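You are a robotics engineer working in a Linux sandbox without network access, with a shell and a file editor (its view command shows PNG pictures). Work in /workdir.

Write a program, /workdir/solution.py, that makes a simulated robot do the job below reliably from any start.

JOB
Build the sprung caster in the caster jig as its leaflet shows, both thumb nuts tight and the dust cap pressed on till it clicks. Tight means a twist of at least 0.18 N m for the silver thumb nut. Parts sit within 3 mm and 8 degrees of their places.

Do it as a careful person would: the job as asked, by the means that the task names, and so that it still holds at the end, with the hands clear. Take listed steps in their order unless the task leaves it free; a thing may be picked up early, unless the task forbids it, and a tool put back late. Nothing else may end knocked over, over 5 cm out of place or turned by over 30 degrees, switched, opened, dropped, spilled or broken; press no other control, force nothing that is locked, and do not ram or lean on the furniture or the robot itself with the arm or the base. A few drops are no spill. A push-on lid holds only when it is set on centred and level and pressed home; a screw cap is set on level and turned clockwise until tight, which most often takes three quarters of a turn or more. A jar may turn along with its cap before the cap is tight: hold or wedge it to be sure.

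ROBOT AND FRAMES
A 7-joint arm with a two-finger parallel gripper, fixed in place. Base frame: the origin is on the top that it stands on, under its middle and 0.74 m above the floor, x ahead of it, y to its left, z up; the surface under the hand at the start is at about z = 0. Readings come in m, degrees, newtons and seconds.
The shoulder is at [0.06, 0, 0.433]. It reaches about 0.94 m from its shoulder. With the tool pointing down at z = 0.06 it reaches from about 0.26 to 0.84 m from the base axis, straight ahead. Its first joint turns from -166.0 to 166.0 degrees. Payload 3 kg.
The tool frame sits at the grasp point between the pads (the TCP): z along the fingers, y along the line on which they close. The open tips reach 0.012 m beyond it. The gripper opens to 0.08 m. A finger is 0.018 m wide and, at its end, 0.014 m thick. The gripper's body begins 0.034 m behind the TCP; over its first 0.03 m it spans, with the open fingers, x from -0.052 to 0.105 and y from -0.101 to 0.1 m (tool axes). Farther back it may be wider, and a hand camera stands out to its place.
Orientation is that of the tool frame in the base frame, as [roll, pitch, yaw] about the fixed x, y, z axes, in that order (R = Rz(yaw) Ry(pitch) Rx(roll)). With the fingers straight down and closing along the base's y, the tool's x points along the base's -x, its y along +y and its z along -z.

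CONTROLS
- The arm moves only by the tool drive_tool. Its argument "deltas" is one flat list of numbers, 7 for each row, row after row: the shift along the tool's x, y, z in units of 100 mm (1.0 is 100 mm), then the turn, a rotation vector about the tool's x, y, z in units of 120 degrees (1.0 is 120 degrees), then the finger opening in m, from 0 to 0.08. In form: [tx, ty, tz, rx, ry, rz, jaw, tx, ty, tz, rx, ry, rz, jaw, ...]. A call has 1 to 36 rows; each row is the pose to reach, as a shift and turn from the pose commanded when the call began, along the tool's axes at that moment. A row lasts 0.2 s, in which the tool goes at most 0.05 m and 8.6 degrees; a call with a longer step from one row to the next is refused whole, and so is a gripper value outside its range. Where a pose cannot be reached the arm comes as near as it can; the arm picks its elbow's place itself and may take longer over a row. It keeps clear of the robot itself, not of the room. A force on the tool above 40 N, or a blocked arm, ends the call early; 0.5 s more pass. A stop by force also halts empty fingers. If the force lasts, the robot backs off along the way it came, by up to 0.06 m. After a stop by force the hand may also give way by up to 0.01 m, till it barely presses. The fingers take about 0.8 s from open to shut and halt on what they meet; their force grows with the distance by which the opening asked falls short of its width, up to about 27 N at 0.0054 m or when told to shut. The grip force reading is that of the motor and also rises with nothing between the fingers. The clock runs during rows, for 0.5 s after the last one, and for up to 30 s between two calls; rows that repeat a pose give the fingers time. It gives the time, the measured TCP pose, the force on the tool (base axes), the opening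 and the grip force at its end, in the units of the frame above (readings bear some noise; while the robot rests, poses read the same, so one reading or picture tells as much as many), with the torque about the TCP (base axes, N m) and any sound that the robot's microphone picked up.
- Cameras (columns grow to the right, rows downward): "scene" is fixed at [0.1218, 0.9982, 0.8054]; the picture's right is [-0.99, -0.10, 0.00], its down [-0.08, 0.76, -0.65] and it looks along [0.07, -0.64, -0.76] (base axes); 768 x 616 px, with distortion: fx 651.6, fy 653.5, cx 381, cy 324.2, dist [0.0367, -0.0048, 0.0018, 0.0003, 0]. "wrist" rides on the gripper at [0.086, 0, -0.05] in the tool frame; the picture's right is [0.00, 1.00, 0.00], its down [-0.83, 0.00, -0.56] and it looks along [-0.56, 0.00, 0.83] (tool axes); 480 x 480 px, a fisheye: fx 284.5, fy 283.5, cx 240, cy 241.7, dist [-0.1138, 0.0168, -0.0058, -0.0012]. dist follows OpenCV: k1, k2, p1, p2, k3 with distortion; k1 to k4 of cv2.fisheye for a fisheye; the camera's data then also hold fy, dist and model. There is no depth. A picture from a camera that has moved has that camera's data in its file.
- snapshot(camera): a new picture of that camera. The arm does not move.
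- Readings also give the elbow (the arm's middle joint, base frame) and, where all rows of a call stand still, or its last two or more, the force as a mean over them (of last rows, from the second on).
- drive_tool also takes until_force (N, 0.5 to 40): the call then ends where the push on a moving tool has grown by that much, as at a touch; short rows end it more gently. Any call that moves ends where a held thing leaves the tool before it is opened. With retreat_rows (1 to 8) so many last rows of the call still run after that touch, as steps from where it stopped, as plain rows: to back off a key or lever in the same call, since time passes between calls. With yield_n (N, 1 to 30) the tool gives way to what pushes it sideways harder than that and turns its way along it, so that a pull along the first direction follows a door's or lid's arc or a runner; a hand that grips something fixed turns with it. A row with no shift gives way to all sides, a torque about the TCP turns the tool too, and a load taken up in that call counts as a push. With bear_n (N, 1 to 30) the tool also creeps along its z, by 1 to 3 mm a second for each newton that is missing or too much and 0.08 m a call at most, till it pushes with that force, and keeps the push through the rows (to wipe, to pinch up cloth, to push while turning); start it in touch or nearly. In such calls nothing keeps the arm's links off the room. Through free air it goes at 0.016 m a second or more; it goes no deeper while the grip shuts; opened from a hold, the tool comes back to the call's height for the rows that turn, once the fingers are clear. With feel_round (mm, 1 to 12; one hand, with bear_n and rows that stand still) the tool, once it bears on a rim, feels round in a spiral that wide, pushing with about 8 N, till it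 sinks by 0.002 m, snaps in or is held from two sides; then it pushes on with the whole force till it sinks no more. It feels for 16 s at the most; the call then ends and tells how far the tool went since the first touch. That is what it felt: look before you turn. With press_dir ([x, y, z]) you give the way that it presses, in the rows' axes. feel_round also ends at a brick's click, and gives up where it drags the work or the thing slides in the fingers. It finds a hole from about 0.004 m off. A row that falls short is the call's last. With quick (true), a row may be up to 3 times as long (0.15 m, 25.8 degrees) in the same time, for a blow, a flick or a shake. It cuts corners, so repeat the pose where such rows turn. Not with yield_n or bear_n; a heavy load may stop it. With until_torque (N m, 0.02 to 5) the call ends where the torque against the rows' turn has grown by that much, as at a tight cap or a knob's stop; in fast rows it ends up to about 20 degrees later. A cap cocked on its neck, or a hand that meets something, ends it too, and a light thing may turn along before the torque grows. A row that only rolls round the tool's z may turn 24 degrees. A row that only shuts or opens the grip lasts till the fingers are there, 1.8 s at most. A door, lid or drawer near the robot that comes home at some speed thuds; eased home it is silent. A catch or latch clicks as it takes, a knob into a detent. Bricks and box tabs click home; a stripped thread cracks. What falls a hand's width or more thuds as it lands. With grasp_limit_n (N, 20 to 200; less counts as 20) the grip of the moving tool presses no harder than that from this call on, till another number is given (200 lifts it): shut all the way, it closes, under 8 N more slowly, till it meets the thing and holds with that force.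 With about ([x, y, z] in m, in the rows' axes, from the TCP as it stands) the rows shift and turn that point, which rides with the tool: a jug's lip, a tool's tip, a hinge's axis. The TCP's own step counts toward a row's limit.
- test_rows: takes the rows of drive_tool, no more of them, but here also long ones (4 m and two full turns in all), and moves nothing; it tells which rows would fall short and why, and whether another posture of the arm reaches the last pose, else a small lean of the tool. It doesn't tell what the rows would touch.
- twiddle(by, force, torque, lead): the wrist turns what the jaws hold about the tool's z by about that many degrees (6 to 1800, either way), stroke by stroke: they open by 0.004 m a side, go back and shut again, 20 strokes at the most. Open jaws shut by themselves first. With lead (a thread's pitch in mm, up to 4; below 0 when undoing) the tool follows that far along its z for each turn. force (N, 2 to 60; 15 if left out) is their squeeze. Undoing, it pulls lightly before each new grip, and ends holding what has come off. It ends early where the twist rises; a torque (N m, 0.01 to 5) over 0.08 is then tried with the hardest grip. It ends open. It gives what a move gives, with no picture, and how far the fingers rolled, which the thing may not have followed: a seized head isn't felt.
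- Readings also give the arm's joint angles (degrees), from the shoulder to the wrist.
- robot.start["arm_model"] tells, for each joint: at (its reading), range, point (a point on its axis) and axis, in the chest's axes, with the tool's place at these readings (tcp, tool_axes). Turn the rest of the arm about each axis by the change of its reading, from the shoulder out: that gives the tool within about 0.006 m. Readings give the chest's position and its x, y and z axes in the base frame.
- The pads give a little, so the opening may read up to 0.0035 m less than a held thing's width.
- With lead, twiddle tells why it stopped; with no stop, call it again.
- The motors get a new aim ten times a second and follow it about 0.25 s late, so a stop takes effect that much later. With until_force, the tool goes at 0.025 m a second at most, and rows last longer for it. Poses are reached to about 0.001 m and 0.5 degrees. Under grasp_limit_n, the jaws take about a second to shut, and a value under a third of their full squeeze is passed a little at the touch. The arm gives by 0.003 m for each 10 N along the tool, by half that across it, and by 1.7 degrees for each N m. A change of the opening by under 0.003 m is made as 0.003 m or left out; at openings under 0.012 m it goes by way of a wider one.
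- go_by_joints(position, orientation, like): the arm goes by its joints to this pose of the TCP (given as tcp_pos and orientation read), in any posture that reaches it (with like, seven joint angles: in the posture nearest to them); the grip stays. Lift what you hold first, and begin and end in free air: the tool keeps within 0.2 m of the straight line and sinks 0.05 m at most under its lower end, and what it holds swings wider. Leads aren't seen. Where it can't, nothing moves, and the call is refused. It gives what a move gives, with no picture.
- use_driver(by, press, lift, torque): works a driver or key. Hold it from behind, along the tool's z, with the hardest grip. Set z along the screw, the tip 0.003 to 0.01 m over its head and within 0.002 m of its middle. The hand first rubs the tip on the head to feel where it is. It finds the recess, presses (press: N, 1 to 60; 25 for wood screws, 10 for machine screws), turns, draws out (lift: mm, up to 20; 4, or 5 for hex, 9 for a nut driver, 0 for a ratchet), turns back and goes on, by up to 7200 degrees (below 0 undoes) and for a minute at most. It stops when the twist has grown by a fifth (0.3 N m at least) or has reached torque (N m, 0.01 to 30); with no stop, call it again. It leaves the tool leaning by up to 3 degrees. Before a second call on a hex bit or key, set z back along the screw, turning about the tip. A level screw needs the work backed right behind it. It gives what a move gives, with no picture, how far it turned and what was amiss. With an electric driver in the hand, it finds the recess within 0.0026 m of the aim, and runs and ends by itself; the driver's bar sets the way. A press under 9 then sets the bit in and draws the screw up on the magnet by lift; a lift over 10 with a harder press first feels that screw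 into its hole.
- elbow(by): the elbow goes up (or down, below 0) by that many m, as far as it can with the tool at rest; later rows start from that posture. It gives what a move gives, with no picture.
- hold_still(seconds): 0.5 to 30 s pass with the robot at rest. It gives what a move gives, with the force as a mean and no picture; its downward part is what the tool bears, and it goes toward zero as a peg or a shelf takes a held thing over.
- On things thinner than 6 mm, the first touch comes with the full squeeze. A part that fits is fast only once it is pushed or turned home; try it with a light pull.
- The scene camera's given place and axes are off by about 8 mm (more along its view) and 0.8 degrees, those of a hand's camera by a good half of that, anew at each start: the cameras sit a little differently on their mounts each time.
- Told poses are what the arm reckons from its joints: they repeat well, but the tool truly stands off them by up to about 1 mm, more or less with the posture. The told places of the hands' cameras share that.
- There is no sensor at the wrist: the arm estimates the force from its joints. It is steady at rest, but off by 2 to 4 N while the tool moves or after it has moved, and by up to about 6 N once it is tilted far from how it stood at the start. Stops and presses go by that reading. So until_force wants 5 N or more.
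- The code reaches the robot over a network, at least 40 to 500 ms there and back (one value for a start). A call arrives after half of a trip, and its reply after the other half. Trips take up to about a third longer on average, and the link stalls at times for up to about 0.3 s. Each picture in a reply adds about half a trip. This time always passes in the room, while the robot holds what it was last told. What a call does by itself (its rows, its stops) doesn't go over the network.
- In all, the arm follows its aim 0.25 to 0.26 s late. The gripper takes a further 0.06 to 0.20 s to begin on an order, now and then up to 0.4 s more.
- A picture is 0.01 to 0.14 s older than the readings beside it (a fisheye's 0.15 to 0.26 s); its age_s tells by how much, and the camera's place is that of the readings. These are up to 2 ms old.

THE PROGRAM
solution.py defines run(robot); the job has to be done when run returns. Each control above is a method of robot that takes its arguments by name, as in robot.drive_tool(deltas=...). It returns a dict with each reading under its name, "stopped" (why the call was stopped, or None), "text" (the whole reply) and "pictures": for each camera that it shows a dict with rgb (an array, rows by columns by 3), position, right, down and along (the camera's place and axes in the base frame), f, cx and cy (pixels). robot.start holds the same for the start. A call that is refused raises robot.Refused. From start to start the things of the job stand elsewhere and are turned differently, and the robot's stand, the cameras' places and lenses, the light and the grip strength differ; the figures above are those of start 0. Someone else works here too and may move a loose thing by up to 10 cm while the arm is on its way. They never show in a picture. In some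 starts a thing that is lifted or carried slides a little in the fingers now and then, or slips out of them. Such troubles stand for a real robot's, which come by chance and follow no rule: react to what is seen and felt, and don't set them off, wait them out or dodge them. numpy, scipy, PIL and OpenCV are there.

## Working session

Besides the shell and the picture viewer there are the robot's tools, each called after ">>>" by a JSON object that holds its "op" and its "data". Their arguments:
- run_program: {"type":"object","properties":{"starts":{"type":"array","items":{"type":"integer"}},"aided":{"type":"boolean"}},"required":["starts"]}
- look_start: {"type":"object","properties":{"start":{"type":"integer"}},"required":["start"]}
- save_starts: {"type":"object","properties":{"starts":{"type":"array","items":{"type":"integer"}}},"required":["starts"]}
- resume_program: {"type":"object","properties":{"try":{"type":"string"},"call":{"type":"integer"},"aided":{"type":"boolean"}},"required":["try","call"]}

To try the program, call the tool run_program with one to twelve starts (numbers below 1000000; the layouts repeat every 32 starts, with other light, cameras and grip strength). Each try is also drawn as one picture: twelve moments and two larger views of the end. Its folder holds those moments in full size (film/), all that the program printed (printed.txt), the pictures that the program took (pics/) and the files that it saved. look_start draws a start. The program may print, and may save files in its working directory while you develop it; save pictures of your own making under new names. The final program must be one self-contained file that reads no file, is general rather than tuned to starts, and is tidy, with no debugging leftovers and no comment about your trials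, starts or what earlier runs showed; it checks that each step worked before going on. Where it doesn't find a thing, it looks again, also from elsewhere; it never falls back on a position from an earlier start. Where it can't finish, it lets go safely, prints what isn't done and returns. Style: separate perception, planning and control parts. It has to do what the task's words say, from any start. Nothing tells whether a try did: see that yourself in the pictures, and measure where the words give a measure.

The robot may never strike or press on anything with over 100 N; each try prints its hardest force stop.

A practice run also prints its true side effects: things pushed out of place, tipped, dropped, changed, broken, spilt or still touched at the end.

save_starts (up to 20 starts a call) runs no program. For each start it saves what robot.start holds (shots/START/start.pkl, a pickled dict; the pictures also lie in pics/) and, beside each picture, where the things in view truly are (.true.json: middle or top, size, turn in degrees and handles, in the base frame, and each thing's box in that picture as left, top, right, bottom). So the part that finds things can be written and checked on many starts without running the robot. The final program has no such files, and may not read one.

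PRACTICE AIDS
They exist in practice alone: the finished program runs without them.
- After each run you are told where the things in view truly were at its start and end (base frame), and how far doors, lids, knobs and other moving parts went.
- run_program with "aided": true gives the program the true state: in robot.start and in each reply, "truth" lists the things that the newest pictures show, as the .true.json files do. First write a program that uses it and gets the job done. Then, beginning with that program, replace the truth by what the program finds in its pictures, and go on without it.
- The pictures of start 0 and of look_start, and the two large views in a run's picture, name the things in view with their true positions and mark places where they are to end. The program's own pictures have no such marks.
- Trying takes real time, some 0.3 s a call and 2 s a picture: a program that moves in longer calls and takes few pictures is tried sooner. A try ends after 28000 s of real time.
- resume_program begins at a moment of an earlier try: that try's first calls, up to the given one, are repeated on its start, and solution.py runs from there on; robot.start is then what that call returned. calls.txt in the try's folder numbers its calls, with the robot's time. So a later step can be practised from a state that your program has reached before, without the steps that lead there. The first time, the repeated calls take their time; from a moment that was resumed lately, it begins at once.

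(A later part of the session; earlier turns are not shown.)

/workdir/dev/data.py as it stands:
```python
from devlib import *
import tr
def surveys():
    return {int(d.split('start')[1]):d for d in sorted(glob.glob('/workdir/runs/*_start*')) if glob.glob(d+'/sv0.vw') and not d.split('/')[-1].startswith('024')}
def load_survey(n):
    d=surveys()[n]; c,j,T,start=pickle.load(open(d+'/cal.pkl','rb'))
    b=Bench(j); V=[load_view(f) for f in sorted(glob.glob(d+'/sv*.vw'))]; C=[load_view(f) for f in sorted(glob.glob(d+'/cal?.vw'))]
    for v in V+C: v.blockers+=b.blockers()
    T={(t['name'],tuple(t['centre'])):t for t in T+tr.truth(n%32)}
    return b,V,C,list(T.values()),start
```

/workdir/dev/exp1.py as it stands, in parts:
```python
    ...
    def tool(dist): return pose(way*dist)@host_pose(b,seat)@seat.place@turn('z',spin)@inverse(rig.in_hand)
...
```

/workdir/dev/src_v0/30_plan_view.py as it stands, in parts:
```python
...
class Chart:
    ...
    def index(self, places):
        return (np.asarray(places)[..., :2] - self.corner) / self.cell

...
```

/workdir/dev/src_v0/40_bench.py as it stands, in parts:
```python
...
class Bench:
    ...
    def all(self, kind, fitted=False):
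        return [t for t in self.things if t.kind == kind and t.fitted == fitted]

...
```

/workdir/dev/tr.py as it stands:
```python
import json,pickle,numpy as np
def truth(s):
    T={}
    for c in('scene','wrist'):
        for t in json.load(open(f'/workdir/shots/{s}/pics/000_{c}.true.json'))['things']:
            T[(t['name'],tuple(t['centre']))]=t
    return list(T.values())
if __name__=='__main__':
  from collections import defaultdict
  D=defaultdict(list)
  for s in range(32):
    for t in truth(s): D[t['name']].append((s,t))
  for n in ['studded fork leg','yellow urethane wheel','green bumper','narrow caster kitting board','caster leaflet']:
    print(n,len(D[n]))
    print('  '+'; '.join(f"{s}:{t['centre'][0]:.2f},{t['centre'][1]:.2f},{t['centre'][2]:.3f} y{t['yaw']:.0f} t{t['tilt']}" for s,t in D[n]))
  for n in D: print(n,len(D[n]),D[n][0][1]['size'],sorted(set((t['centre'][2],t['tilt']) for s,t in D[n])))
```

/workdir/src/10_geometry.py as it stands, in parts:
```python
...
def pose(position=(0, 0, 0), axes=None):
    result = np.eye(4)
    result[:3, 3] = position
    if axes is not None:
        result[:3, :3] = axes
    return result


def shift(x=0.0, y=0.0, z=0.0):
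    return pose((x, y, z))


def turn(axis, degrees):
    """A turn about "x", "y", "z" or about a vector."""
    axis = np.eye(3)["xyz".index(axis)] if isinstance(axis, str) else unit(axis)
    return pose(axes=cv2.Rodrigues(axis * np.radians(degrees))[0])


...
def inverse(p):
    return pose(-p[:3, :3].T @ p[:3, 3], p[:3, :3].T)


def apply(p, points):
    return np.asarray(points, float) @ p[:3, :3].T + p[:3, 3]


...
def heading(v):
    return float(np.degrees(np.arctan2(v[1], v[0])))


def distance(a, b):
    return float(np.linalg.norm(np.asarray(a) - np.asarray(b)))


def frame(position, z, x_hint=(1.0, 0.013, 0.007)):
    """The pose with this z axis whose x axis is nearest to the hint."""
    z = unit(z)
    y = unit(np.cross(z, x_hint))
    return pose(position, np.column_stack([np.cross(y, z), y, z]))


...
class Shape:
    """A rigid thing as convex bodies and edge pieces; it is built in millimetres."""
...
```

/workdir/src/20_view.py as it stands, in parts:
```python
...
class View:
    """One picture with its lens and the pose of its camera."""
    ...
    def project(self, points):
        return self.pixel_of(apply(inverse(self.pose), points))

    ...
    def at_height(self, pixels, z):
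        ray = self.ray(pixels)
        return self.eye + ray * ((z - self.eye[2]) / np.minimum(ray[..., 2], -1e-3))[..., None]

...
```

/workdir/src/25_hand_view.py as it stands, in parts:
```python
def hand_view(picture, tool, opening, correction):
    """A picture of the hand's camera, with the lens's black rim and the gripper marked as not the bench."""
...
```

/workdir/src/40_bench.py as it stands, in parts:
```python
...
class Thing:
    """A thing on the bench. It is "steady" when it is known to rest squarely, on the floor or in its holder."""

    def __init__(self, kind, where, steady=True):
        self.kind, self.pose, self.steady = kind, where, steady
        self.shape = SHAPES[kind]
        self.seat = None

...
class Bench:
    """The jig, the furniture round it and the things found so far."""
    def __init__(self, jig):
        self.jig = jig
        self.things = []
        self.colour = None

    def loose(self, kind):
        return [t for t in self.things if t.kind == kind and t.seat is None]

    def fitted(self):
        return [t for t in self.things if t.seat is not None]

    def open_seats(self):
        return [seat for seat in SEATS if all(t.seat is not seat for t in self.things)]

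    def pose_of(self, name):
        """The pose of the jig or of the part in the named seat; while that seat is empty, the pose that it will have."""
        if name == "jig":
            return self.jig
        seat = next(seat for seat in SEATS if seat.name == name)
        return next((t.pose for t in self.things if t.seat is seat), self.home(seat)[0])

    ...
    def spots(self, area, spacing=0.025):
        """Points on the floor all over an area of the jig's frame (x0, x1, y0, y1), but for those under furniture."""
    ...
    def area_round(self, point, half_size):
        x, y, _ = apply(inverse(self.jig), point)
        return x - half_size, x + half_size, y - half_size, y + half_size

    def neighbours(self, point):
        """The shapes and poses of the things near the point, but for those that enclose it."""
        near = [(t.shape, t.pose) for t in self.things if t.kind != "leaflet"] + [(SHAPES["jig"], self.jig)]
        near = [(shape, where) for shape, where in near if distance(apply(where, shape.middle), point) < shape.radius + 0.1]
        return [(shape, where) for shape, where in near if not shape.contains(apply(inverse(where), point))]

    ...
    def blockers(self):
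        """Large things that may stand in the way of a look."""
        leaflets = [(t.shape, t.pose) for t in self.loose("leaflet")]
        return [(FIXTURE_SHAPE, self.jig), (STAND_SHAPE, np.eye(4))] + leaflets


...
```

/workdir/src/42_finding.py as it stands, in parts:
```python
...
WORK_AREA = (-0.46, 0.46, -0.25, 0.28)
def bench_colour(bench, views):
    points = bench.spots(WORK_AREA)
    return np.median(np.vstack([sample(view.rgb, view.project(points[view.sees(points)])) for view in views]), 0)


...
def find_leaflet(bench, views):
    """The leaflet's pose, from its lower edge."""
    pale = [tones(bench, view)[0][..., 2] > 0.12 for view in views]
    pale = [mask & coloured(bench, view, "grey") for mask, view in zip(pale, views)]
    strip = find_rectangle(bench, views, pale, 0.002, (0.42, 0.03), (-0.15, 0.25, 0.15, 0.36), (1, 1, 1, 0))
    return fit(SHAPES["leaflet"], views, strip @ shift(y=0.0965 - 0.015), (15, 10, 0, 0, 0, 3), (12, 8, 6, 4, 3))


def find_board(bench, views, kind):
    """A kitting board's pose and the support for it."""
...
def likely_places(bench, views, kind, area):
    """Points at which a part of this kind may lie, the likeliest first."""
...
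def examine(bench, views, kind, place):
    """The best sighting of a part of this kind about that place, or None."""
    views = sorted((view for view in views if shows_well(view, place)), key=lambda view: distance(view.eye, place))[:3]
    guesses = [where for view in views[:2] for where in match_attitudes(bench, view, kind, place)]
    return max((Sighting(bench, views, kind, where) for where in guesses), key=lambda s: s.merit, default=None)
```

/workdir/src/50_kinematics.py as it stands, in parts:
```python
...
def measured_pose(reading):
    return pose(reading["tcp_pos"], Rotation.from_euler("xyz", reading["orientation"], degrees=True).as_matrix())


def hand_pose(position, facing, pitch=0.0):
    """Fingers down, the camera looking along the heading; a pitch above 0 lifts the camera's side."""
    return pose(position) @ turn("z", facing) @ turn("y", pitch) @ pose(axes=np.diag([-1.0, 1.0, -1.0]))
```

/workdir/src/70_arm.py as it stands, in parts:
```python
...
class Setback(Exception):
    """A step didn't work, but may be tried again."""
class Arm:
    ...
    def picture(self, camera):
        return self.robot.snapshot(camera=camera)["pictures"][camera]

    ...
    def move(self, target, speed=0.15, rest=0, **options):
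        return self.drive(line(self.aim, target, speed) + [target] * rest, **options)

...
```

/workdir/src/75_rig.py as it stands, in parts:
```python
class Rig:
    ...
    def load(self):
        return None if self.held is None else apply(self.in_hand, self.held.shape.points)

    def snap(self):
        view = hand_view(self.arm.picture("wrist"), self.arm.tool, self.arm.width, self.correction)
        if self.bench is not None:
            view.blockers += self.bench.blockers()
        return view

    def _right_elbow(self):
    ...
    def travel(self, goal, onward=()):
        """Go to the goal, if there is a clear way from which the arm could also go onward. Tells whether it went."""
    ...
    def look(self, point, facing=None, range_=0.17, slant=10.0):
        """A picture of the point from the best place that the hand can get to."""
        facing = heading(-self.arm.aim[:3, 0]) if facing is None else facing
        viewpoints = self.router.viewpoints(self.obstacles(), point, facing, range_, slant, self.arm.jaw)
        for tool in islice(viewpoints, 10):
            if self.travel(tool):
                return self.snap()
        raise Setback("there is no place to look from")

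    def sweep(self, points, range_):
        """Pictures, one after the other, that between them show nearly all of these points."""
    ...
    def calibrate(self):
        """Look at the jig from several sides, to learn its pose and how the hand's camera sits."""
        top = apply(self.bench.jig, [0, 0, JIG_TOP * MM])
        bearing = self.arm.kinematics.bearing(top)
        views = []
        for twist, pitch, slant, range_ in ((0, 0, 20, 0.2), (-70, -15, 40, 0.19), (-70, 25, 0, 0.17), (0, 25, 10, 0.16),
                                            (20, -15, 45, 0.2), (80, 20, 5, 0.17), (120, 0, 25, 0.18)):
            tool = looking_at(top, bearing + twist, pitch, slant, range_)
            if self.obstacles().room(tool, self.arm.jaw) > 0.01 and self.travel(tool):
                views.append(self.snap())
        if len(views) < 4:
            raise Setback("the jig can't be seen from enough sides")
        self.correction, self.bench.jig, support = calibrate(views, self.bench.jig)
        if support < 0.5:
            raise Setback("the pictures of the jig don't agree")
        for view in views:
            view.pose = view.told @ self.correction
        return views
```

View /workdir/start0/pics/000_scene.png

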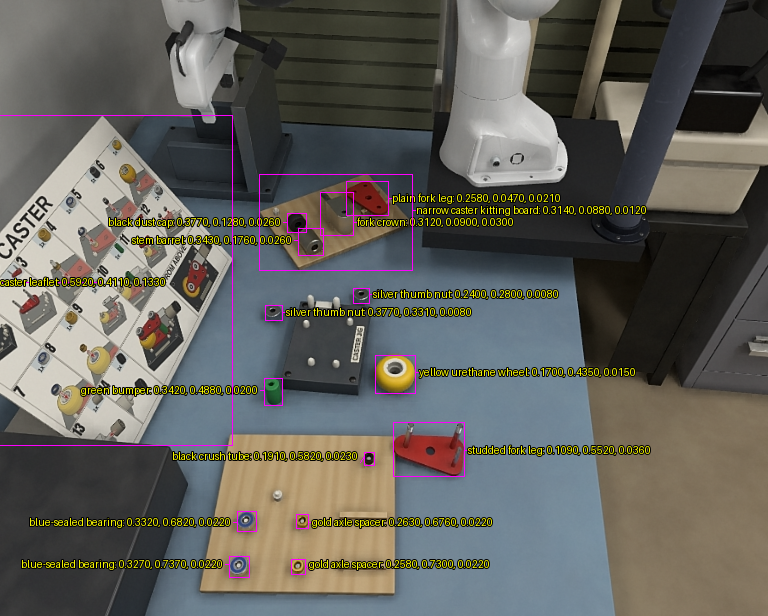

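```bash
cd /workdir; for d in 015 016 017 018 019 020 021; do echo "== $d"; cut -c1-330 runs/${d}_start10/printed.txt | head -40; done
```

```text
== 015
 look [ 0.69 -0.49 -0.66] [ 0.02 -0.   -0.  ] 0.61
 plan (0, 20, 7) True 0.0 twist 27 2.4 s
 hover [ 0.1  -0.13  0.04] [ 0.06 -0.12 -0.  ] 0.6
 at None [-0.03 -0.18  0.08] [ 0.12 -0.28 -0.  ] 0.57 arm err [-1.16 -0.17  0.29] [ 0.16 -0.06  0.29]
 width 24.7 30.8 pre [-0.88 -0.75  0.75] [ 0.25 -0.06  0.21]
 park stopped in row 8: the force on the tool changed by as much as was asked; the commanded pose now lies on the row's line, as far along as the tool got [358.5816 269.6104   7.4761]
 look [ 1.44  0.28 -0.29] [ 0.03  0.04 -0.  ] 0.6
 plan (0, 0, 5) False 0.0 twist 17 0.2 s
 hover [-0.02  0.02 -0.55] [ 0.13 -0.05 -0.  ] 0.56
 at None [-0.22 -0.13  0.64] [ 0.47 -0.49  0.  ] 0.52 arm err [-0.22 -0.   -0.15] [0.   0.31 0.18]
 width 25.2 30.9 pre [-0.35 -0.26  0.48] [ 0.69 -0.7   0.18]
  [264] drive_tool F=[ 0.   0.  -0.5] w=25.2 
  [265] drive_tool F=[-1.5  0.1  0.9] w=25.2 stopped in row 9: the force on the tool changed by as much as was asked; the commanded pose now lies on the row's line, as far along as the tool got
(8.15, array([-0.51,  0.29, -0.  ]))
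checkpoint nut_on call 266
['clock: 419.3', 'wrist_force: [-0.9, -0.9, -0.6]', 'mean force: [-1.06, -0.77, -0.82]', 'moment: [0.07, -0.07, -0.07]', 'gripper_width: 0.0406', 'gripper_force: 0.0', 'fingers rolled: 720.0', 'strokes: 6']
(6.55, array([-0.56, -0.55, -0.  ])) 21.79754510936732
['clock: 471.4', 'wrist_force: [0.9, 0.1, -1.3]', 'mean force: [0.69, 0.28, -1.27]', 'moment: [0.1, 0.09, -0.04]', 'gripper_width: 0.0398', 'gripper_force: 0.1', 'fingers rolled: 720.0', 'strokes: 6']
(5.35, array([-0.45, -0.42, -0.  ])) 21.287094463835416
['clock: 522.2', 'wrist_force: [-1.1, -0.8, -1.3]', 'mean force: [-1.05, -0.97, -1.38]', 'moment: [0.08, -0.12, 0.02]', 'gripper_width: 0.0387', 'gripper_force: 0.1', 'fingers rolled: 720.0', 'strokes: 6']
(3.95, array([-0.23,  0.41,  0.  ])) 20.501614598705117
['clock: 535.5', 'wrist_force: [-0.7, -0.6, -1.6]', 'mean force: [-0.8, -0.73, -1.71]', 'moment: [0.08, -0.06, 0.0]', 'gripper_width: 0.039', 'gripper_force: 0.2', 'fingers rolled: 2.0', 'strokes: 2', 'stopped: the twist at the wrist rose to the torque asked for']
(3.85, array([0.1 , 0.37, 0.  ])) 4.131424719235724
== 016
['mean force: [-0.53, -1.26, -0.52]', 'moment: [0.08, -0.08, 0.03]', 'gripper_width: 0.025', 'gripper_force: 31.1'] 4.3
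3.27 3.16 [0.2, -0.16, 0.04]
2.86 2.16 [0.14, -0.17, 0.33]
2.07 1.16 [0.21, -0.14, 0.44]
0.57 0.16 [0.09, -0.11, 0.23]
-0.24 -0.84 [0.09, 0.02, 0.28]
-1.45 -1.84 [0.14, -0.05, 0.23]
-2.24 -2.84 [0.06, -0.2, 0.25]
-3.55 -3.84 [0.19, -0.1, 0.23]
0.25
['mean force: [0.54, 0.05, -0.01]', 'moment: [0.08, 0.02, 0.04]', 'gripper_width: 0.0393', 'gripper_force: 0.1', 'fingers rolled: 2.0', 'strokes: 2', 'stopped: the twist at the wrist rose to the torque asked for'] 0.1
[([0.476, 0.148, 0.077], -135.0), ([0.716, 0.163, 0.008], -154.0), ([0.495, 0.175, 0.089], 60.0)]
0.3
['mean force: [-0.71, -0.48, -1.3]', 'moment: [0.13, 0.1, 0.1]', 'gripper_width: 0.04', 'gripper_force: 0.0', 'fingers rolled: 11.0', 'strokes: 2', 'stopped: the twist at the wrist rose to the torque asked for'] -26.2
[([0.476, 0.149, 0.077], -136.0), ([0.716, 0.163, 0.008], -154.0), ([0.495, 0.175, 0.089], 60.0)]
0.4
['mean force: [-1.56, -0.52, -1.3]', 'moment: [0.16, -0.24, 0.02]', 'gripper_width: 0.039', 'gripper_force: 0.1', 'fingers rolled: 48.0', 'strokes: 2', 'stopped: the twist at the wrist rose to the torque asked for'] -56.5
[([0.476, 0.148, 0.077], -135.0), ([0.716, 0.163, 0.008], -154.0), ([0.495, 0.175, 0.089], 60.0)]
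0.6
['mean force: [-1.57, 0.85, -2.48]', 'moment: [-0.02, -0.11, -0.03]', 'gripper_width: 0.0387', 'gripper_force: 0.1', 'fingers rolled: 90.0', 'strokes: 2'] 213.8
[([0.476, 0.149, 0.077], -137.0), ([0.716, 0.163, 0.008], -154.0), ([0.495, 0.175, 0.089], 59.0)]
0.9
['mean force: [-1.15, -1.06, -1.07]', 'moment: [0.3, -0.06, -0.01]', 'gripper_width: 0.0387', 'gripper_force: 0.1', 'fingers rolled: 90.0', 'strokes: 2'] -115.4
[([0.476, 0.149, 0.077], -137.0), ([0.716, 0.163, 0.008], -154.0), ([0.495, 0.175, 0.089], 59.0)]
1.5
['mean force: [-2.47, 0.68, -1.78]', 'moment: [-0.07, -0.12, -0.09]', 'gripper_width: 0.0387', 'gripper_force: 0.0', 'fingers rolled: 90.0', 'strokes: 2'] 215.1
[([0.476, 0.149, 0.077], -137.0), ([0.716, 0.163, 0.008], -154.0), ([0.495, 0.175, 0.089], 59.0)]
== 017
{'name': 'silver thumb nut', 'centre': [0.496, 0.175, 0.089], 'size': [0.025, 0.025, 0.016], 'yaw': 60.0, 'tilt': 0, 'foot_top_z': [0.081, 0.097]} [0.4959 0.1745 0.0875]
 look [ 0.99 -1.61 -0.08] [-0.05 -0.02  0.  ] 0.67
 plan (0, -10, 5) True 0.0 twist 15 1.6 s
 hover [-0.24  0.09 -0.53] [ 0.17 -0.25  0.  ] 0.62
 at None [-0.08 -0.07  0.14] [ 0.22 -0.16  0.  ] 0.58 arm err [ 0.97 -0.12  0.96] [ 0.19  0.37 -0.16]
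 width 24.7 31.3 pre [0.21 0.72 1.26] [ 0.65 -0.16 -0.12]
 park None [357.6346 269.0124   7.52  ]
 look [ 0.91 -0.16 -0.49] [-0.02  0.03 -0.  ] 0.62
 plan (0, 0, 5) False 0.0 twist 26 0.4 s
 hover [ 0.26  0.04 -0.13] [-0.    0.07 -0.  ] 0.58
 at None [ 0.09 -0.06  0.14] [ 0.16  0.19 -0.  ] 0.53 arm err [-0.1   0.36 -0.49] [ 0.3  -0.07 -0.08]
 width 24.7 31.4 pre [ 0.39  0.09 -0.35] [-0.1   0.36 -0.08]
(7.0, array([-0.78, -0.29, -0.  ]))
['mean force: [0.29, -0.25, -1.29]', 'moment: [0.03, 0.09, -0.07]', 'gripper_width: 0.039', 'gripper_force: 0.0', 'stops so far: 1, the hardest at 40 N', 'fingers rolled: 1060.0', 'strokes: 7'] 212.3
(3.9, array([ 0.66, -0.45,  0.  ]))
['mean force: [-0.9, -0.2, -1.66]', 'moment: [0.05, -0.01, 0.0]', 'gripper_width: 0.0387', 'gripper_force: 0.0', 'stops so far: 1, the hardest at 40 N', 'fingers rolled: 900.0', 'strokes: 6'] 211.4
(2.01, array([0.7 , 0.26, 0.  ]))
['mean force: [-1.17, -0.4, -1.04]', 'moment: [0.02, -0.21, 0.04]', 'gripper_width: 0.0395', 'gripper_force: 0.1', 'stops so far: 1, the hardest at 40 N', 'fingers rolled: 900.0', 'strokes: 6'] 211.3
(1.11, array([-0.95, -0.  , -0.  ]))
{'name': 'silver thumb nut', 'centre': [0.462, 0.12, 0.088], 'size': [0.025, 0.025, 0.016], 'yaw': 146.0, 'tilt': 0, 'foot_top_z': [0.08, 0.096]} [0.4638 0.1186 0.0875]
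checkpoint nuts call 317
 look [ 0.22 -2.22  1.46] [-0.82  0.03  0.  ] 0.73
 plan (0, -90, 3) False 0.0 twist 69 0.2 s
Traceback (most recent call last):
  File "solution.py", line 23, in run
    plan=fetch(rig,thing,seat,R); tool,gap=present(rig,thing,seat,plan); R.verbose=True
  File "/workdir/dev/exp2.py", line 43, in fetch
    plan=take(rig,thing,seat,R)
  File "/workdir/dev/exp2.py", line 18, in take
    assert rig.travel(H,onward=[T])
           ~~~~~~~~~~^^^^^^^^^^^^^^
AssertionError
== 018
[ 43.4  29.4 -16.9 144.3  54.5  10.5 107. ]
open [-0.01, -0.01, -0.03, -0.01, 0.0]
shut [0.06, 0.06, 0.06, 0.06, 0.07] 31.1
0.0 0.13 [0.1, 0.06, 0.1, 0.09, 0.06]
0.0 0.28 [0.18, 0.17, 0.16, 0.17, 0.16]
0.0 0.07 [0.04, 0.07, 0.04, 0.04, 0.06]
0.0 0.06 [0.06, 0.09, 0.06, 0.04, 0.05]
0.15 stopped in row 3: the torque grew by the 3.8 [-0.08, -0.08, -0.08]
0.2 stopped in row 2: the torque grew by the 1.2 [-0.02, 0.03, 0.02]
0.25 stopped in row 4: the torque grew by the 3.3 [0.03, 0.0, 0.01]
0.3 stopped in row 3: the torque grew by the 4.6 [0.02, 0.04, 0.11]
0.35 stopped in row 15: the torque grew by th -333.1 [-0.01, 0.0, 0.01]
0.18
['moment: [0.07, -0.21, 0.07]', 'gripper_width: 0.0398', 'gripper_force: 0.1', 'fingers rolled: 11.0', 'strokes: 2', 'stopped: the twist at the wrist rose to the torque asked for'] -114.9
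0.2
['moment: [0.07, 0.1, 0.0]', 'gripper_width: 0.039', 'gripper_force: 0.1', 'fingers rolled: 1.0', 'strokes: 2', 'stopped: the twist at the wrist rose to the torque asked for'] -117.6
0.22
['moment: [-0.01, -0.04, -0.06]', 'gripper_width: 0.039', 'gripper_force: 0.0', 'fingers rolled: 22.0', 'strokes: 2', 'stopped: the twist at the wrist rose to the torque asked for'] 213.9
0.25
['moment: [-0.09, -0.04, -0.03]', 'gripper_width: 0.0387', 'gripper_force: 0.0', 'fingers rolled: 120.0', 'strokes: 2'] 214.2
0.3
['moment: [0.06, -0.02, 0.02]', 'gripper_width: 0.0387', 'gripper_force: 0.0', 'fingers rolled: 120.0', 'strokes: 2'] 214.1
== 019
clock: 584.8
tcp_pos: [0.4633, 0.1186, 0.1031]
orientation: [-179.7, -0.2, -150.2]
wrist_force: [-2.1, -2.6, 0.3]
moment: [0.17, -0.15, 0.0]
gripper_width: 0.0247
gripper_force: 31.1
joint angles: [15.3, 25.4, 0.3, 148.5, -4.6, 6.3, -9.6]
elbow: [0.2621, 0.056, 0.6829]
joints allow a turn about the tool's z of: [180.0, -250.0]
chest position: [0.0001, 0.0001, 0.4329]
chest axes: [[1.0, 0.0, 0.0], [0.0, 1.0, 0.0], [0.0, 0.0, 1.0]]
stops so far: 1, the hardest at 40 N
stopped in row 10: the force on the tool changed by as much as was asked; the commanded pose now lies on the row's line, as far along as the tool got
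['clock: 635.8', 'tcp_pos: [0.4636, 0.1186, 0.1004]', 'moment: [0.18, -0.12, 0.03]', 'gripper_width: 0.039', 'gripper_force: 0.1', 'joint angles: [17.3, 25.9, -1.6, 148.2, -6.2, 6.2, -6.8]', 'stops so far: 1, the hardest at 40 N', 'fingers rolled: 720.0', 'strokes: 6']
[([0.463, 0.119, 0.093], 179.0), ([0.495, 0.175, 0.089], 60.0)]
['clock: 687.5', 'tcp_pos: [0.4635, 0.118, 0.0976]', 'moment: [0.04, 0.0, 0.08]', 'gripper_width: 0.039', 'gripper_force: 0.0', 'joint angles: [18.8, 26.4, -2.3, 148.2, -2.0, 5.6, -9.1]', 'stops so far: 1, the hardest at 40 N', 'fingers rolled: 720.0', 'strokes: 6']
[([0.464, 0.119, 0.091], 178.0), ([0.495, 0.175, 0.089], 60.0)]
['clock: 739.1', 'tcp_pos: [0.4636, 0.1184, 0.0955]', 'moment: [0.1, -0.07, 0.01]', 'gripper_width: 0.039', 'gripper_force: 0.0', 'joint angles: [20.0, 26.9, -2.7, 148.0, 1.7, 5.2, -11.7]', 'stops so far: 1, the hardest at 40 N', 'fingers rolled: 720.0', 'strokes: 6']
[([0.464, 0.119, 0.088], 178.0), ([0.495, 0.175, 0.089], 60.0)]
['clock: 752.4', 'tcp_pos: [0.4634, 0.1184, 0.0954]', 'moment: [0.17, -0.05, -0.05]', 'gripper_width: 0.039', 'gripper_force: 0.0', 'joint angles: [22.9, 27.1, -3.7, 147.9, 12.0, 5.0, 4.4]', 'stops so far: 1, the hardest at 40 N', 'fingers rolled: 11.0', 'strokes: 2', 'stopped: the twist at the wrist rose to the torque asked for
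[([0.464, 0.119, 0.088], 153.0), ([0.495, 0.176, 0.089], 61.0)]
[  4.1  27.9   6.  146.2 -32.4   6.8 -66. ] open [-0.05, -0.06, -0.04, -0.05, -0.05]
shut [-0.14, -0.14, -0.15, -0.15, -0.16] 31.7
0.15 0.03 [0.01, 0.02, 0.01, 0.02, 0.05]
0.47 0.27 [0.19, 0.07, 0.05, 0.07, 0.07]
0.13 0.14 [0.08, 0.08, 0.08, 0.07, 0.06]
-0.05 0.02 [0.0, -0.05, -0.03, -0.05, -0.07]
0.2 stopped in row 3: the torque grew by the 0.8 [0.02, 0.01, 0.04]
0.25 stopped in row 4: the torque grew by the 3.7 [-0.06, -0.01, 0.02]
0.3 stopped in row 7: the torque grew by the 8.6 [0.07, 0.12, 0.11]
0.35 stopped in row 10: the torque grew by th 13.6 [0.01, 0.03, 0.02]
0.45 stopped in row 10: the torque grew by th 12.1 [0.07, 0.09, 0.06]
== 020
[ 30.1  15.3 -10.9 151.8  14.5  12.4 -22.2]
[ 0.47 -1.38  0.08] [ 0.02 -0.35  0.89] 0.6592253433885229
 look [ 0.05 -2.35  1.42] [ 0.14 -0.08 -0.  ] 0.67
 plan (0, -90, 3) False 0.0 twist 70 0.3 s
 hover [-0.05 -0.11 -0.08] [-0.22 -0.58 -0.  ] 0.63
 at None [ 0.22 -0.23 -0.28] [-0.38 -0.7   0.  ] 0.58 arm err [0.65 0.01 0.2 ] [ 0.15 -0.2  -0.18]
 width 31.2 31.2 pre [ 0.42 -0.23  0.36] [-0.57 -0.89  0.15]
  [337] drive_tool F=[-1.5 -1.2 -1.9] w=31.2 stops so far: 1, the hardest at 40 N
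  [338] drive_tool F=[-1.9 -0.6 -1.7] w=31.2 stops so far: 1, the hardest at 40 N
(40.07, array([-0.11,  0.11,  0.42]))
  [339] drive_tool F=[-5.2 -4.6 -1.1] w=31.2 stops so far: 1, the hardest at 40 N
(5.06, array([-0.04,  0.04,  0.53]))
  [340] drive_tool F=[-1.6 -1.4 -3. ] w=31.2 stops so far: 1, the hardest at 40 N
(-1.66, array([ 0.23, -0.23,  0.67]))
  [341] drive_tool F=[-1.  -0.7 -1.2] w=37.2 mean force: [-1.27, -0.9, -1.09] | stops so far: 1, the hardest at 40 N
{'name': 'stem barrel', 'centre': [0.421, 0.077, 0.054], 'size': [0.031, 0.031, 0.036], 'yaw': -179.0, 'tilt': 90, 'foot_top_z': [0.038, 0.069]} [0.4206 0.0755 0.0539]
checkpoint barrel call 343
 look [ 0.33 -1.73  1.27] [-0.85  0.07 -0.  ] 0.97
 plan (0, -90, 6) False 0.0 twist -103 0.3 s
Traceback (most recent call last):
  File "solution.py", line 23, in run
    plan=fetch(rig,thing,seat,R); tool,gap=present(rig,thing,seat,plan); R.verbose=True
  File "/workdir/dev/exp2.py", line 43, in fetch
    plan=take(rig,thing,seat,R)
  File "/workdir/dev/exp2.py", line 18, in take
    assert rig.travel(H,onward=[T])
           ~~~~~~~~~~^^^^^^^^^^^^^^
AssertionError
== 021
[-2.69  0.03 -1.1 ] [-0.01 -0.41  0.81] 0.8358710964507365
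 look [ 0.3  -1.61  1.4 ] [-0.72  0.05 -0.  ] 0.96
 plan (0, 100, 3) False 0.0 twist 77 1.1 s
 hover [0.01 0.07 0.08] [ 0.18  0.25 -0.  ] 0.78
 at None [-0.03 -0.    0.07] [ 0.07  0.3  -0.  ] 0.67 arm err [ 0.25  0.28 -0.7 ] [0.02 0.   0.16]
 width 30.700000000000003 31.1 pre [-0.77 -0.28 -0.05] [ 0.22  0.3  -0.05]
checkpoint cap_held call 365
  [366] drive_tool F=[-1.4 -1.1 -2. ] w=30.7 stops so far: 1, the hardest at 40 N
  [367] drive_tool F=[-2.9 -1.3 -2. ] w=30.7 stops so far: 1, the hardest at 40 N | stopped in row 22: the force on the tool changed by as much as was asked; the commanded pose now lies on the row's line, as far along as the tool got
(2.12, array([ 0.19, -0.2 , -0.51]))
[([0.403, 0.057, 0.054], 90), ([0.439, 0.095, 0.054], 90)]
  [369] drive_tool F=[-1.3 -0.6 -5. ] w=30.7 heard: snap | stops so far: 1, the hardest at 40 N | stopped in row 9: the force on the tool changed by as much as was asked; the commanded pose now lies on the row's line, as far along as the tool got
(1.82, array([ 0.08, -0.09, -0.6 ]))
[([0.403, 0.057, 0.054], 90), ([0.439, 0.094, 0.054], 90)]
  [371] drive_tool F=[-1.8 -2.1 -1.9] w=30.7 stops so far: 1, the hardest at 40 N | stopped in row 13: the force on the tool changed by as much as was asked; the commanded pose now lies on the row's line, as far along as the tool got
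(0.68, array([-0.01, -0.01, -0.79]))
[([0.404, 0.058, 0.054], 90), ([0.439, 0.095, 0.054], 90)]
  [373] drive_tool F=[-13.8 -11.2   0.5] w=30.7 stops so far: 1, the hardest at 40 N
(0.57, array([-0.2 ,  0.18, -0.8 ]))
[([0.404, 0.058, 0.054], 90), ([0.439, 0.095, 0.054], 90)]
  [375] drive_tool F=[-1.8 -0.6 -0.9] w=36.9 mean force: [-1.95, -0.67, -0.89] | stops so far: 1, the hardest at 40 N
  [376] drive_tool F=[-0.2 -0.1 -1.6] w=36.9 mean force: [-0.59, -0.28, -1.55] | stops so far: 1, the hardest at 40 N
{'name': 'black dust cap', 'centre': [0.403, 0.058, 0.054], 'size': [0.031, 0.031, 0.018], 'yaw': -78.0, 'tilt': 90, 'foot_top_z': [0.038, 0.07]} [0.4045 0.0575 0.0535]
  [379] drive_tool F=[-0.5  0.3 -0.2] w=36.9 mean force: [-0.59, 0.01, -0.39] | stops so far: 1, the hardest at 40 N
```

```bash
cd /workdir; cat dev/jigs.py; ls runs/029_start109; ls runs/029_start109/pics | head -5; du -sh runs; df -h /workdir | tail -1
```

```text
from lib import *
from tr import truth
out={}
for s in range(32):
    v=lv(f'/workdir/shots/{s}/start.pkl',cam='scene');t=time.time()
    J,sup=find_jig(v,v.at_height(v.centre,0),0.35)
    T=truth(s);g=lambda n:[t for t in T if t['name']==n]
    # correct the scene camera's error with the true places of the tube and plain leg
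    rel=lambda t:(np.round(apply(inverse(J),t['centre'])[:2]*1000).astype(int).tolist(),round((t['yaw']-heading(J[:3,0])+180)%360-180))
    print(s,np.round(J[:3,3],3),round(heading(J[:3,0])),round(sup,2),'leaf',[rel(t) for t in g('caster leaflet')],'tube',rel(g('black crush tube')[0]),'plain',rel(g('plain fork leg')[0]),'base',np.round(inverse(J)[:2,3],2))
    out[s]=J
print(time.time()-t)
pickle.dump(out,open('jigs.pkl','wb'))
calls.txt
film
film.png
pics
printed.txt
solution.py
000_scene.json
000_scene.png
000_wrist.json
000_wrist.png
004_wrist.json
688M	runs
/dev/vda        252G  2.2G   80G   3% /
```

```bash
cd /workdir/dev; time python t_survey.py 2>&1 | cut -c1-260; python - <<'E'
import pickle
s=pickle.load(open('/workdir/shots/0/start.pkl','rb')); print(s['arm_model']['range'], s.keys())
E
```

```text
100: leaflet [0.9 0.1] -0.1 0.74 | wide [-1.  -0.4] -0.0 0.67 | narr [-0.9 -0.4] -0.1 0.67 3.1s
    nut 4 | 0.00 0.68- [-0.4  0.9 -4.9] t12/180 | 0.00 0.65- [-0.4  0.1 -0.9] t3/0 | 0.00 0.02- FALSE [235.  71.] | 0.00 0.39- FALSE [187. 193.] 2s
101: leaflet [ 3.9 -0.9] -0.0 0.63 | wide [0.6 0.3] 0.4 0.68 | narr [ 0.3 -1.5] -0.5 0.68 2.9s
    nut 7 | 0.00 0.68F [ 0.  -0.5 -5.6] t0/0 | 0.00 0.59- [ 0.5  0.9 -1.1] t6/0 | 0.00 0.31- FALSE [233.  55.] | 0.00 0.00- FALSE [317. -79.] 3s
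103: leaflet [3.  1.8] 0.7 0.55 | wide [-1.1  1.9] 0.1 0.62 | narr [-0.6  0.5] 0.2 0.61 3.3s
    nut 7 | 0.00 0.61- [-0.5  1.9 -1.6] t3/0 | 0.00 0.55- [-0.6  0.8 -1.2] t2/0 | 0.00 0.38- FALSE [241. 168.] | 0.00 0.01- FALSE [312.  40.] 3s
109: leaflet [ 3.2 -1.1] 1.3 0.42 | wide [ 2.7 -0.2] -0.1 0.57 | narr [-0.1 -0.9] 0.2 0.62 1.9s
    studded leg 1 | 0.00 0.75- [ 4.  -0.5  0.5] t6/7 2s
    nut 13 | 0.00 0.67- [ 1.   1.3 -2.8] t11/0 | 0.00 0.76- [3.5 1.6 0.3] t24/0 | 0.00 0.42- FALSE [263. 177.] | 0.00 0.59- FALSE [253. 278.] 1s
110: leaflet [4.5 1.7] 0.3 0.66 | wide [ 1.1 -0.4] -0.2 0.71 | narr [ 1.2 -0.4] 0.1 0.67 3.1s
    nut 10 | 0.00 0.65- [ 1.7  0.1 -1.7] t5/0 | 0.00 0.71- [ 0.1 -0.7 -1. ] t3/0 | 0.00 0.00- FALSE [242. -76.] | 0.00 0.05- FALSE [219.   9.] 3s
114: leaflet [-0.3  3.9] 0.0 0.77 | wide [-0.6  0.3] 0.6 0.64 | narr [-0.4  0.2] 0.2 0.66 2.5s
    nut 15 | 0.00 0.72- [-0.7  0.8 -1.4] t3/0 | 0.00 0.74- [ 1.   0.1 -2.7] t9/0 | 0.00 0.31- FALSE [  79. -111.] | 0.00 0.51- FALSE [200. 273.] 2s
117: leaflet [0.7 1.4] 0.4 0.88 | wide [-2.2  0.5] 0.5 0.66 | narr [0.2 0.5] 0.5 0.69 2.9s
    nut 5 | 0.00 0.66- [-1.   0.4 -0.9] t3/0 | 0.00 0.73- [0.7 0.6 3.7] t17/0 | 0.00 0.01- FALSE [-298. -111.] | 0.00 0.02- FALSE [-285. -118.] 3s
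118: leaflet [0.1 2.4] -0.1 0.63 | wide [0.4 0.8] 0.1 0.68 | narr [ 0.6 -0.1] -0.1 0.69 3.7s
    nut 5 | 0.00 0.72- [-0.2  0.7 -1.8] t1/0 | 0.00 0.73- [ 1.3  0.3 -1.9] t9/0 | 0.00 0.00- FALSE [272. -65.] | 0.00 0.00- FALSE [214. -46.] 4s
120: leaflet [ 2.  -0.8] -0.2 0.78 | wide [ 0.2 -1.1] 0.2 0.68 | narr [-0.7 -0.1] -0.3 0.66 3.6s
    nut 11 | 0.00 0.65- [ 0.1  0.6 -1.6] t2/0 | 0.00 0.71- [ 0.5 -1.3 -2.5] t52/53 | 0.00 0.34- FALSE [269. 272.] | 0.00 0.00- FALSE [262. -36.] 4s
122: leaflet [-0.4  0.9] -0.4 0.73 | wide [-1.5 -1. ] 0.3 0.66 | narr [-1.3  0.5] 0.3 0.56 3.9s
    nut 5 | 0.00 0.65- [-1.8 -0.6 -1.4] t0/0 | 0.00 0.56- [-2.7 -1.1  3.3] t24/0 | 0.00 0.00- FALSE [314. -81.] | 0.00 0.33F FALSE [152.   8.] 4s
125: leaflet [0.7 1.2] -0.0 0.68 | wide [-0.3  0.8] 0.0 0.71 | narr [-0.9  0.5] -0.0 0.68 3.9s
    nut 8 | 0.00 0.63- [-1.1  1.  -0.8] t3/0 | 0.00 0.58- [-1.5  0.9 -1.9] t9/17 | 0.00 0.31- FALSE [154.  54.] | 0.00 0.27- FALSE [209.  66.] 4s
126: leaflet [-0.7  1.8] 0.3 0.76 | wide [-1.6  1.5] 0.4 0.62 | narr [-0.8  1.3] 0.6 0.64 4.3s
    nut 8 | 0.00 0.68- [-1.1  2.1 -1. ] t5/0 | 0.00 0.66- [-1.   2.3 -1.8] t3/0 | 0.00 0.37- FALSE [182. 126.] | 0.00 0.03- FALSE [-310.   -9.] 4s
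97: leaflet [ 0.2 -2.3] 0.2 0.61 | wide [ 1.1 -0.2] -0.6 0.64 | narr [-0.1  1. ] -0.4 0.70 3.6s
    nut 4 | 0.00 0.71- [ 0.4  0.3 -0.6] t6/0 | 0.00 0.55- [ 0.4 -0.5 -0.5] t104/54 | 0.00 0.35- FALSE [ 108. -138.] | 0.00 0.27- FALSE [234.  73.] 4s
[[-164.0, 164.0], [-99.0, 99.0], [-164.0, 164.0], [6.0, 174.0], [-164.0, 164.0], [-33.0, 179.0], [-209.0, 119.0]] dict_keys(['stopped', 'text', 'clock', 'tcp_pos', 'orientation', 'wrist_force', 'moment', 'gripper_width', 'gripper_force', 'joint angles', 'elbow', 'chest position', 'chest axes', 'pictures', 'arm_model'])
real	2m28.517s
user	3m16.247s
sys	0m0.855s
```

```bash
cd /workdir; python - <<'E'
import re
p='src/40_bench.py'; s=open(p).read()
s=s.replace('''    def __init__(self, kind, where, steady=True):
        self.kind, self.pose, self.steady = kind, where, steady
''','''    def __init__(self, kind, where, steady=True, holder=None):
        self.kind, self.pose, self.steady, self.holder = kind, where, steady, holder
''')
s=s.replace('''        self.things = []
        self.colour = None
''','''        self.things = []
        self.colour = None
        self.empty_holders = set()
        self.last_seen = {}
''')
s=s.replace('''    def pose_of(self, name):''','''    def missing(self, kind):
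        """How many parts of this kind are still needed but not known to lie anywhere."""
        return sum(seat.kind == kind for seat in self.open_seats()) - len(self.loose(kind))

    def lose(self, thing, point):
        """Strike a part off the record, to be looked for round that point."""
        self.things.remove(thing)
        self.empty_holders.add(thing.holder)
        self.last_seen[thing.kind] = point

    def pose_of(self, name):''')
open(p,'w').write(s)

p='src/42_finding.py'; s=open(p).read()
s+='''

def sightings(bench, views, kind, area):
    """Sightings of parts of this kind that are not on record, the most convincing first."""
    places = likely_places(bench, views, kind, area)[:bench.missing(kind) + 4]
    found = [s for s in (examine(bench, views, kind, place) for place in places) if s is not None and s.merit > 0.35]
    found.sort(key=lambda s: -s.merit)
    return [s for k, s in enumerate(found) if all(distance(s.middle, other.middle) > SHAPES[kind].radius for other in found[:k])]


def take_stock(bench, views):
    """Renew the record of all that is not yet fitted, from pictures of the whole bench."""
    bench.colour = bench_colour(bench, views)
    bench.things = bench.fitted()
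    leaflet, support = find_leaflet(bench, views)
    if support > 0.25:
        bench.things.append(Thing("leaflet", leaflet))
        for view in views:
            view.blockers.append((SHAPES["leaflet"], leaflet))
    for kind, holders in KIT.items():
        board, support = find_board(bench, views, kind)
        if support > 0.35:
            parts = [Thing(part, board @ place, holder=(kind, k)) for k, (part, place) in enumerate(holders)]
            bench.things += [Thing(kind, board)] + [part for part in parts if part.holder not in bench.empty_holders]
    for kind in sorted({seat.kind for seat in SEATS}, key=lambda kind: -SHAPES[kind].radius):
        if bench.missing(kind) > 0:
            found = [s for s in sightings(bench, views, kind, WORK_AREA) if s.merit > 0.5]
            bench.things += [Thing(kind, s.pose, steady=False) for s in found[:bench.missing(kind)]]
'''
open(p,'w').write(s)
E
cat > src/44_tracking.py <<'E'


# =============================================================================
# Perception: following parts whose pose is roughly known
# =============================================================================

def support_for(shape, view, where):
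    """How well one picture bears out the shape in just this pose."""
    return fit(shape, [view], where, (0.5,) * 6, (2,))[1]


def track(thing, views, reaches=(6, 4, 3, 2, 2)):
    """Refine a loose part's pose. Tells whether the newest picture still shows it there."""
    spread = (5, 5, 1, 0.5, 0.5, 4) if thing.steady else (4, 4, 2, 3, 3, 4)
    where, _ = fit(thing.shape, views, thing.pose, spread, reaches)
    if support_for(thing.shape, views[-1], where) < 0.4:
        return False
    thing.pose = where
    return True


def track_assembly(bench, views):
    """What has been built has some play in the jig: renew its pose. Returns the support for it."""
    base, whole = bench.pose_of("studded leg"), Shape()
    for thing in bench.fitted():
        whole.add(thing.shape, inverse(base) @ thing.pose)
    where, support = fit(whole, views, base, (2, 2, 0.2, 0.1, 0.1, 2), (6, 4, 3, 2, 2))
    for thing in bench.fitted():
        thing.pose = where @ inverse(base) @ thing.pose
    return support


def track_in_hand(shape, view, in_hand):
    """A held part's pose in the tool's frame, and the support for it."""
    where, support = fit(shape, [view], view.tool @ in_hand, (1.5, 1, 1.5, 1, 2, 1), (4, 3, 2, 2), view.tool)
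    return inverse(view.tool) @ where, support


def gap_in_seat(bench, views, seat):
    """How far a part stands out of this seat, its pose, and the support for that."""
    home, way = bench.home(seat)
    axes, found = frame((0, 0, 0), way), []
    for gap in np.arange(0, seat.lead + 0.003, 0.003):
        where, support = fit(SHAPES[seat.kind], views, pose(way * gap) @ home, (1, 1, 1.5, 0.3, 0.3, 2), (3, 2, 2), axes)
        found.append((support + 0.05 * (gap == 0), where))
    support, where = max(found, key=lambda f: f[0])
    return float((where - home)[:3, 3] @ way), where, support
E
cat > src/80_scout.py <<'E'


# =============================================================================
# Control: looking for things
# =============================================================================

class Scout:
    """Finds things with the cameras and keeps the record of the bench up to date."""

    WHOLE_BENCH = (-0.75, 0.6, BENCH_FRONT, 0.45)

    def __init__(self, rig):
        self.rig = rig

    def _spot_jig(self):
        """The jig's pose from the better of the two cameras' pictures, or None."""
        found = []
        for view in (View(self.rig.arm.picture("scene")), self.rig.snap()):
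            where, support = find_jig(view, pose(view.at_height(view.centre, 0)), 0.35, 180)
            top = view.at_height(view.project(apply(where, UP * JIG_TOP * MM)), JIG_TOP * MM)
            found.append((support, shift(*top[:2]) @ turn("z", heading(where[:3, 0]))))
        support, where = max(found, key=lambda f: f[0])
        return where if support > 0.4 else None

    def find_jig(self):
        """Find and measure the jig; if it doesn't show, draw the hand back and look other ways."""
        rig, arm = self.rig, self.rig.arm
        bearing = arm.kinematics.bearing(arm.tool[:3, 3])
        aloft = arm.kinematics.shoulder * [1, 1, 0] + apply(turn("z", bearing), [0.33, 0, 0.38])
        for twist in (None, 0, 70, -70, 130):
            if twist is not None:
                arm.move(pose(arm.aim[:3, 3] * [1, 1, 0] + aloft * UP, arm.aim[:3, :3]))
                arm.move(hand_pose(aloft, bearing + twist), rest=2)
            jig = self._spot_jig()
            if jig is not None:
                rig.bench = Bench(jig)
                if rig.calibrate():
                    return
        raise Setback("the jig can't be found")

    def survey(self):
        bench = self.rig.bench
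        views = list(self.rig.sweep(bench.spots(WORK_AREA), 0.33))
        if views:
            take_stock(bench, views)

    def inspect(self, thing):
        """Close pictures that bear the part out, with its pose renewed from them, or None."""
        rig, middle = self.rig, thing.middle
        views = [rig.look(middle)]
        if thing.steady and track(thing, views, (10, 8, 6, 4, 3, 2, 2)):
            return views
        facing = heading(-rig.arm.aim[:3, 0])
        views.append(rig.look(middle, facing + (-80 if rig.arm.kinematics.twist(rig.arm.aim) > 30 else 80), 0.15, 35))
        sighting = examine(rig.bench, views, thing.kind, middle)
        if sighting is None or sighting.merit < 0.5:
            return None
        thing.pose, thing.steady = sighting.pose, sighting.flat
        return views

    def search(self, kind):
        """Look for the missing parts of this kind: round the place where one was last seen, then farther afield."""
        bench = self.rig.bench
        nearby = [(bench.area_round(bench.last_seen[kind], 0.15), 0.22)] if kind in bench.last_seen else []
        for area, range_ in nearby + [(WORK_AREA, 0.25), (self.WHOLE_BENCH, 0.33)]:
            views = list(self.rig.sweep(bench.spots(area), range_))
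            for sighting in sightings(bench, views, kind, area) if views else []:
                thing = Thing(kind, sighting.pose, steady=False)
                if self.inspect(thing):
                    bench.things.append(thing)
                if bench.missing(kind) <= 0:
                    return

    def locate(self, kind):
        """A loose part of this kind, freshly seen from close by, and the pictures of it."""
        bench = self.rig.bench
        for attempt in range(4):
            if bench.missing(kind) > 0:
                self.search(kind)
            if not bench.loose(kind):
                break
            thing = min(bench.loose(kind), key=lambda t: distance(t.middle, bench.jig[:3, 3]))
            views = self.inspect(thing)
            if views:
                return thing, views
            if attempt == 0:
                self.survey()
            else:
                bench.lose(thing, thing.middle)
        raise Setback(f"no {kind} can be found")
E
python - <<'E'
p='/workdir/src/75_rig.py'; s=open(p).read()
s=s.replace('''    def snap(self):
        view = hand_view(self.arm.picture("wrist"), self.arm.tool, self.arm.width, self.correction)
        if self.bench is not None:
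            view.blockers += self.bench.blockers()
        return view
''','''    def snap(self, point=None):
        """A picture from where the hand is; given the point that it is about, the things round that count as blockers."""
        view = hand_view(self.arm.picture("wrist"), self.arm.tool, self.arm.width, self.correction)
        if self.bench is not None:
            view.blockers += self.bench.blockers() + ([] if point is None else self.bench.neighbours(point))
        return view
''')
s=s.replace('''            if self.travel(tool):
                return self.snap()
        raise''','''            if self.travel(tool):
                return self.snap(point)
        raise''')
s=s[:s.index('        if len(views) < 4:')]+'''        if len(views) < 4:
            return False
        correction, jig, support = calibrate(views, self.bench.jig)
        if support > 0.5:
            self.correction, self.bench.jig = correction, jig
        return support > 0.5
'''
s=s.replace('''to learn its pose and how the hand's camera sits."""''','''to learn its pose and how the hand's camera sits. Tells whether that worked."""''')
open(p,'w').write(s)
E
cd dev; python - <<'E'
from devlib import *
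for s in list(range(0,32,3)):
    st=pickle.load(open(f'/workdir/shots/{s}/start.pkl','rb'))
    out=[]
    for cam in('scene','wrist'):
        v=View(st['pictures'][cam]) if cam=='scene' else hand_view(st['pictures'][cam],measured_pose(st),.08,np.eye(4))
        t=time.time(); w,sup=find_jig(v,pose(v.at_height(v.centre,0)),.35,180); out.append(f'{cam} {w[:3,3].round(3)} {heading(w[:3,0]):.0f} {sup:.2f} {time.time()-t:.1f}s')
    print(s,*out)
E
```

```text
0 scene [0.267 0.386 0.004] -90 0.77 0.4s wrist [ 0.634  0.476 -0.001] -172 0.23 0.5s
3 scene [0.519 0.112 0.013] -135 0.82 0.4s wrist [ 0.512  0.117 -0.007] -135 0.75 0.4s
6 scene [0.435 0.034 0.002] -135 0.66 0.4s wrist [ 0.446  0.048 -0.006] -135 0.83 0.4s
9 scene [ 0.438 -0.189  0.005] -179 0.81 0.4s wrist [ 0.444 -0.173 -0.   ] -179 0.77 0.4s
12 scene [0.548 0.227 0.008] 0 0.80 0.5s wrist [ 0.559  0.224 -0.004] -0 0.68 0.5s
15 scene [0.507 0.261 0.003] 0 0.77 0.5s wrist [ 0.514  0.276 -0.007] -0 0.72 0.5s
18 scene [ 0.27   0.397 -0.001] -90 0.82 0.5s wrist [ 0.276  0.392 -0.003] -90 0.71 0.4s
21 scene [ 0.417  0.027 -0.004] -135 0.81 0.5s wrist [0.401 0.014 0.001] -135 0.76 0.5s
24 scene [0.427 0.044 0.004] -135 0.79 0.5s wrist [ 0.439  0.049 -0.01 ] -134 0.84 0.5s
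27 scene [0.281 0.415 0.008] -90 0.81 0.5s wrist [ 0.272  0.391 -0.003] -90 0.77 0.5s
30 scene [ 0.226  0.444 -0.005] -90 0.80 0.5s wrist [ 0.584  0.122 -0.001] -142 0.19 0.5s
```

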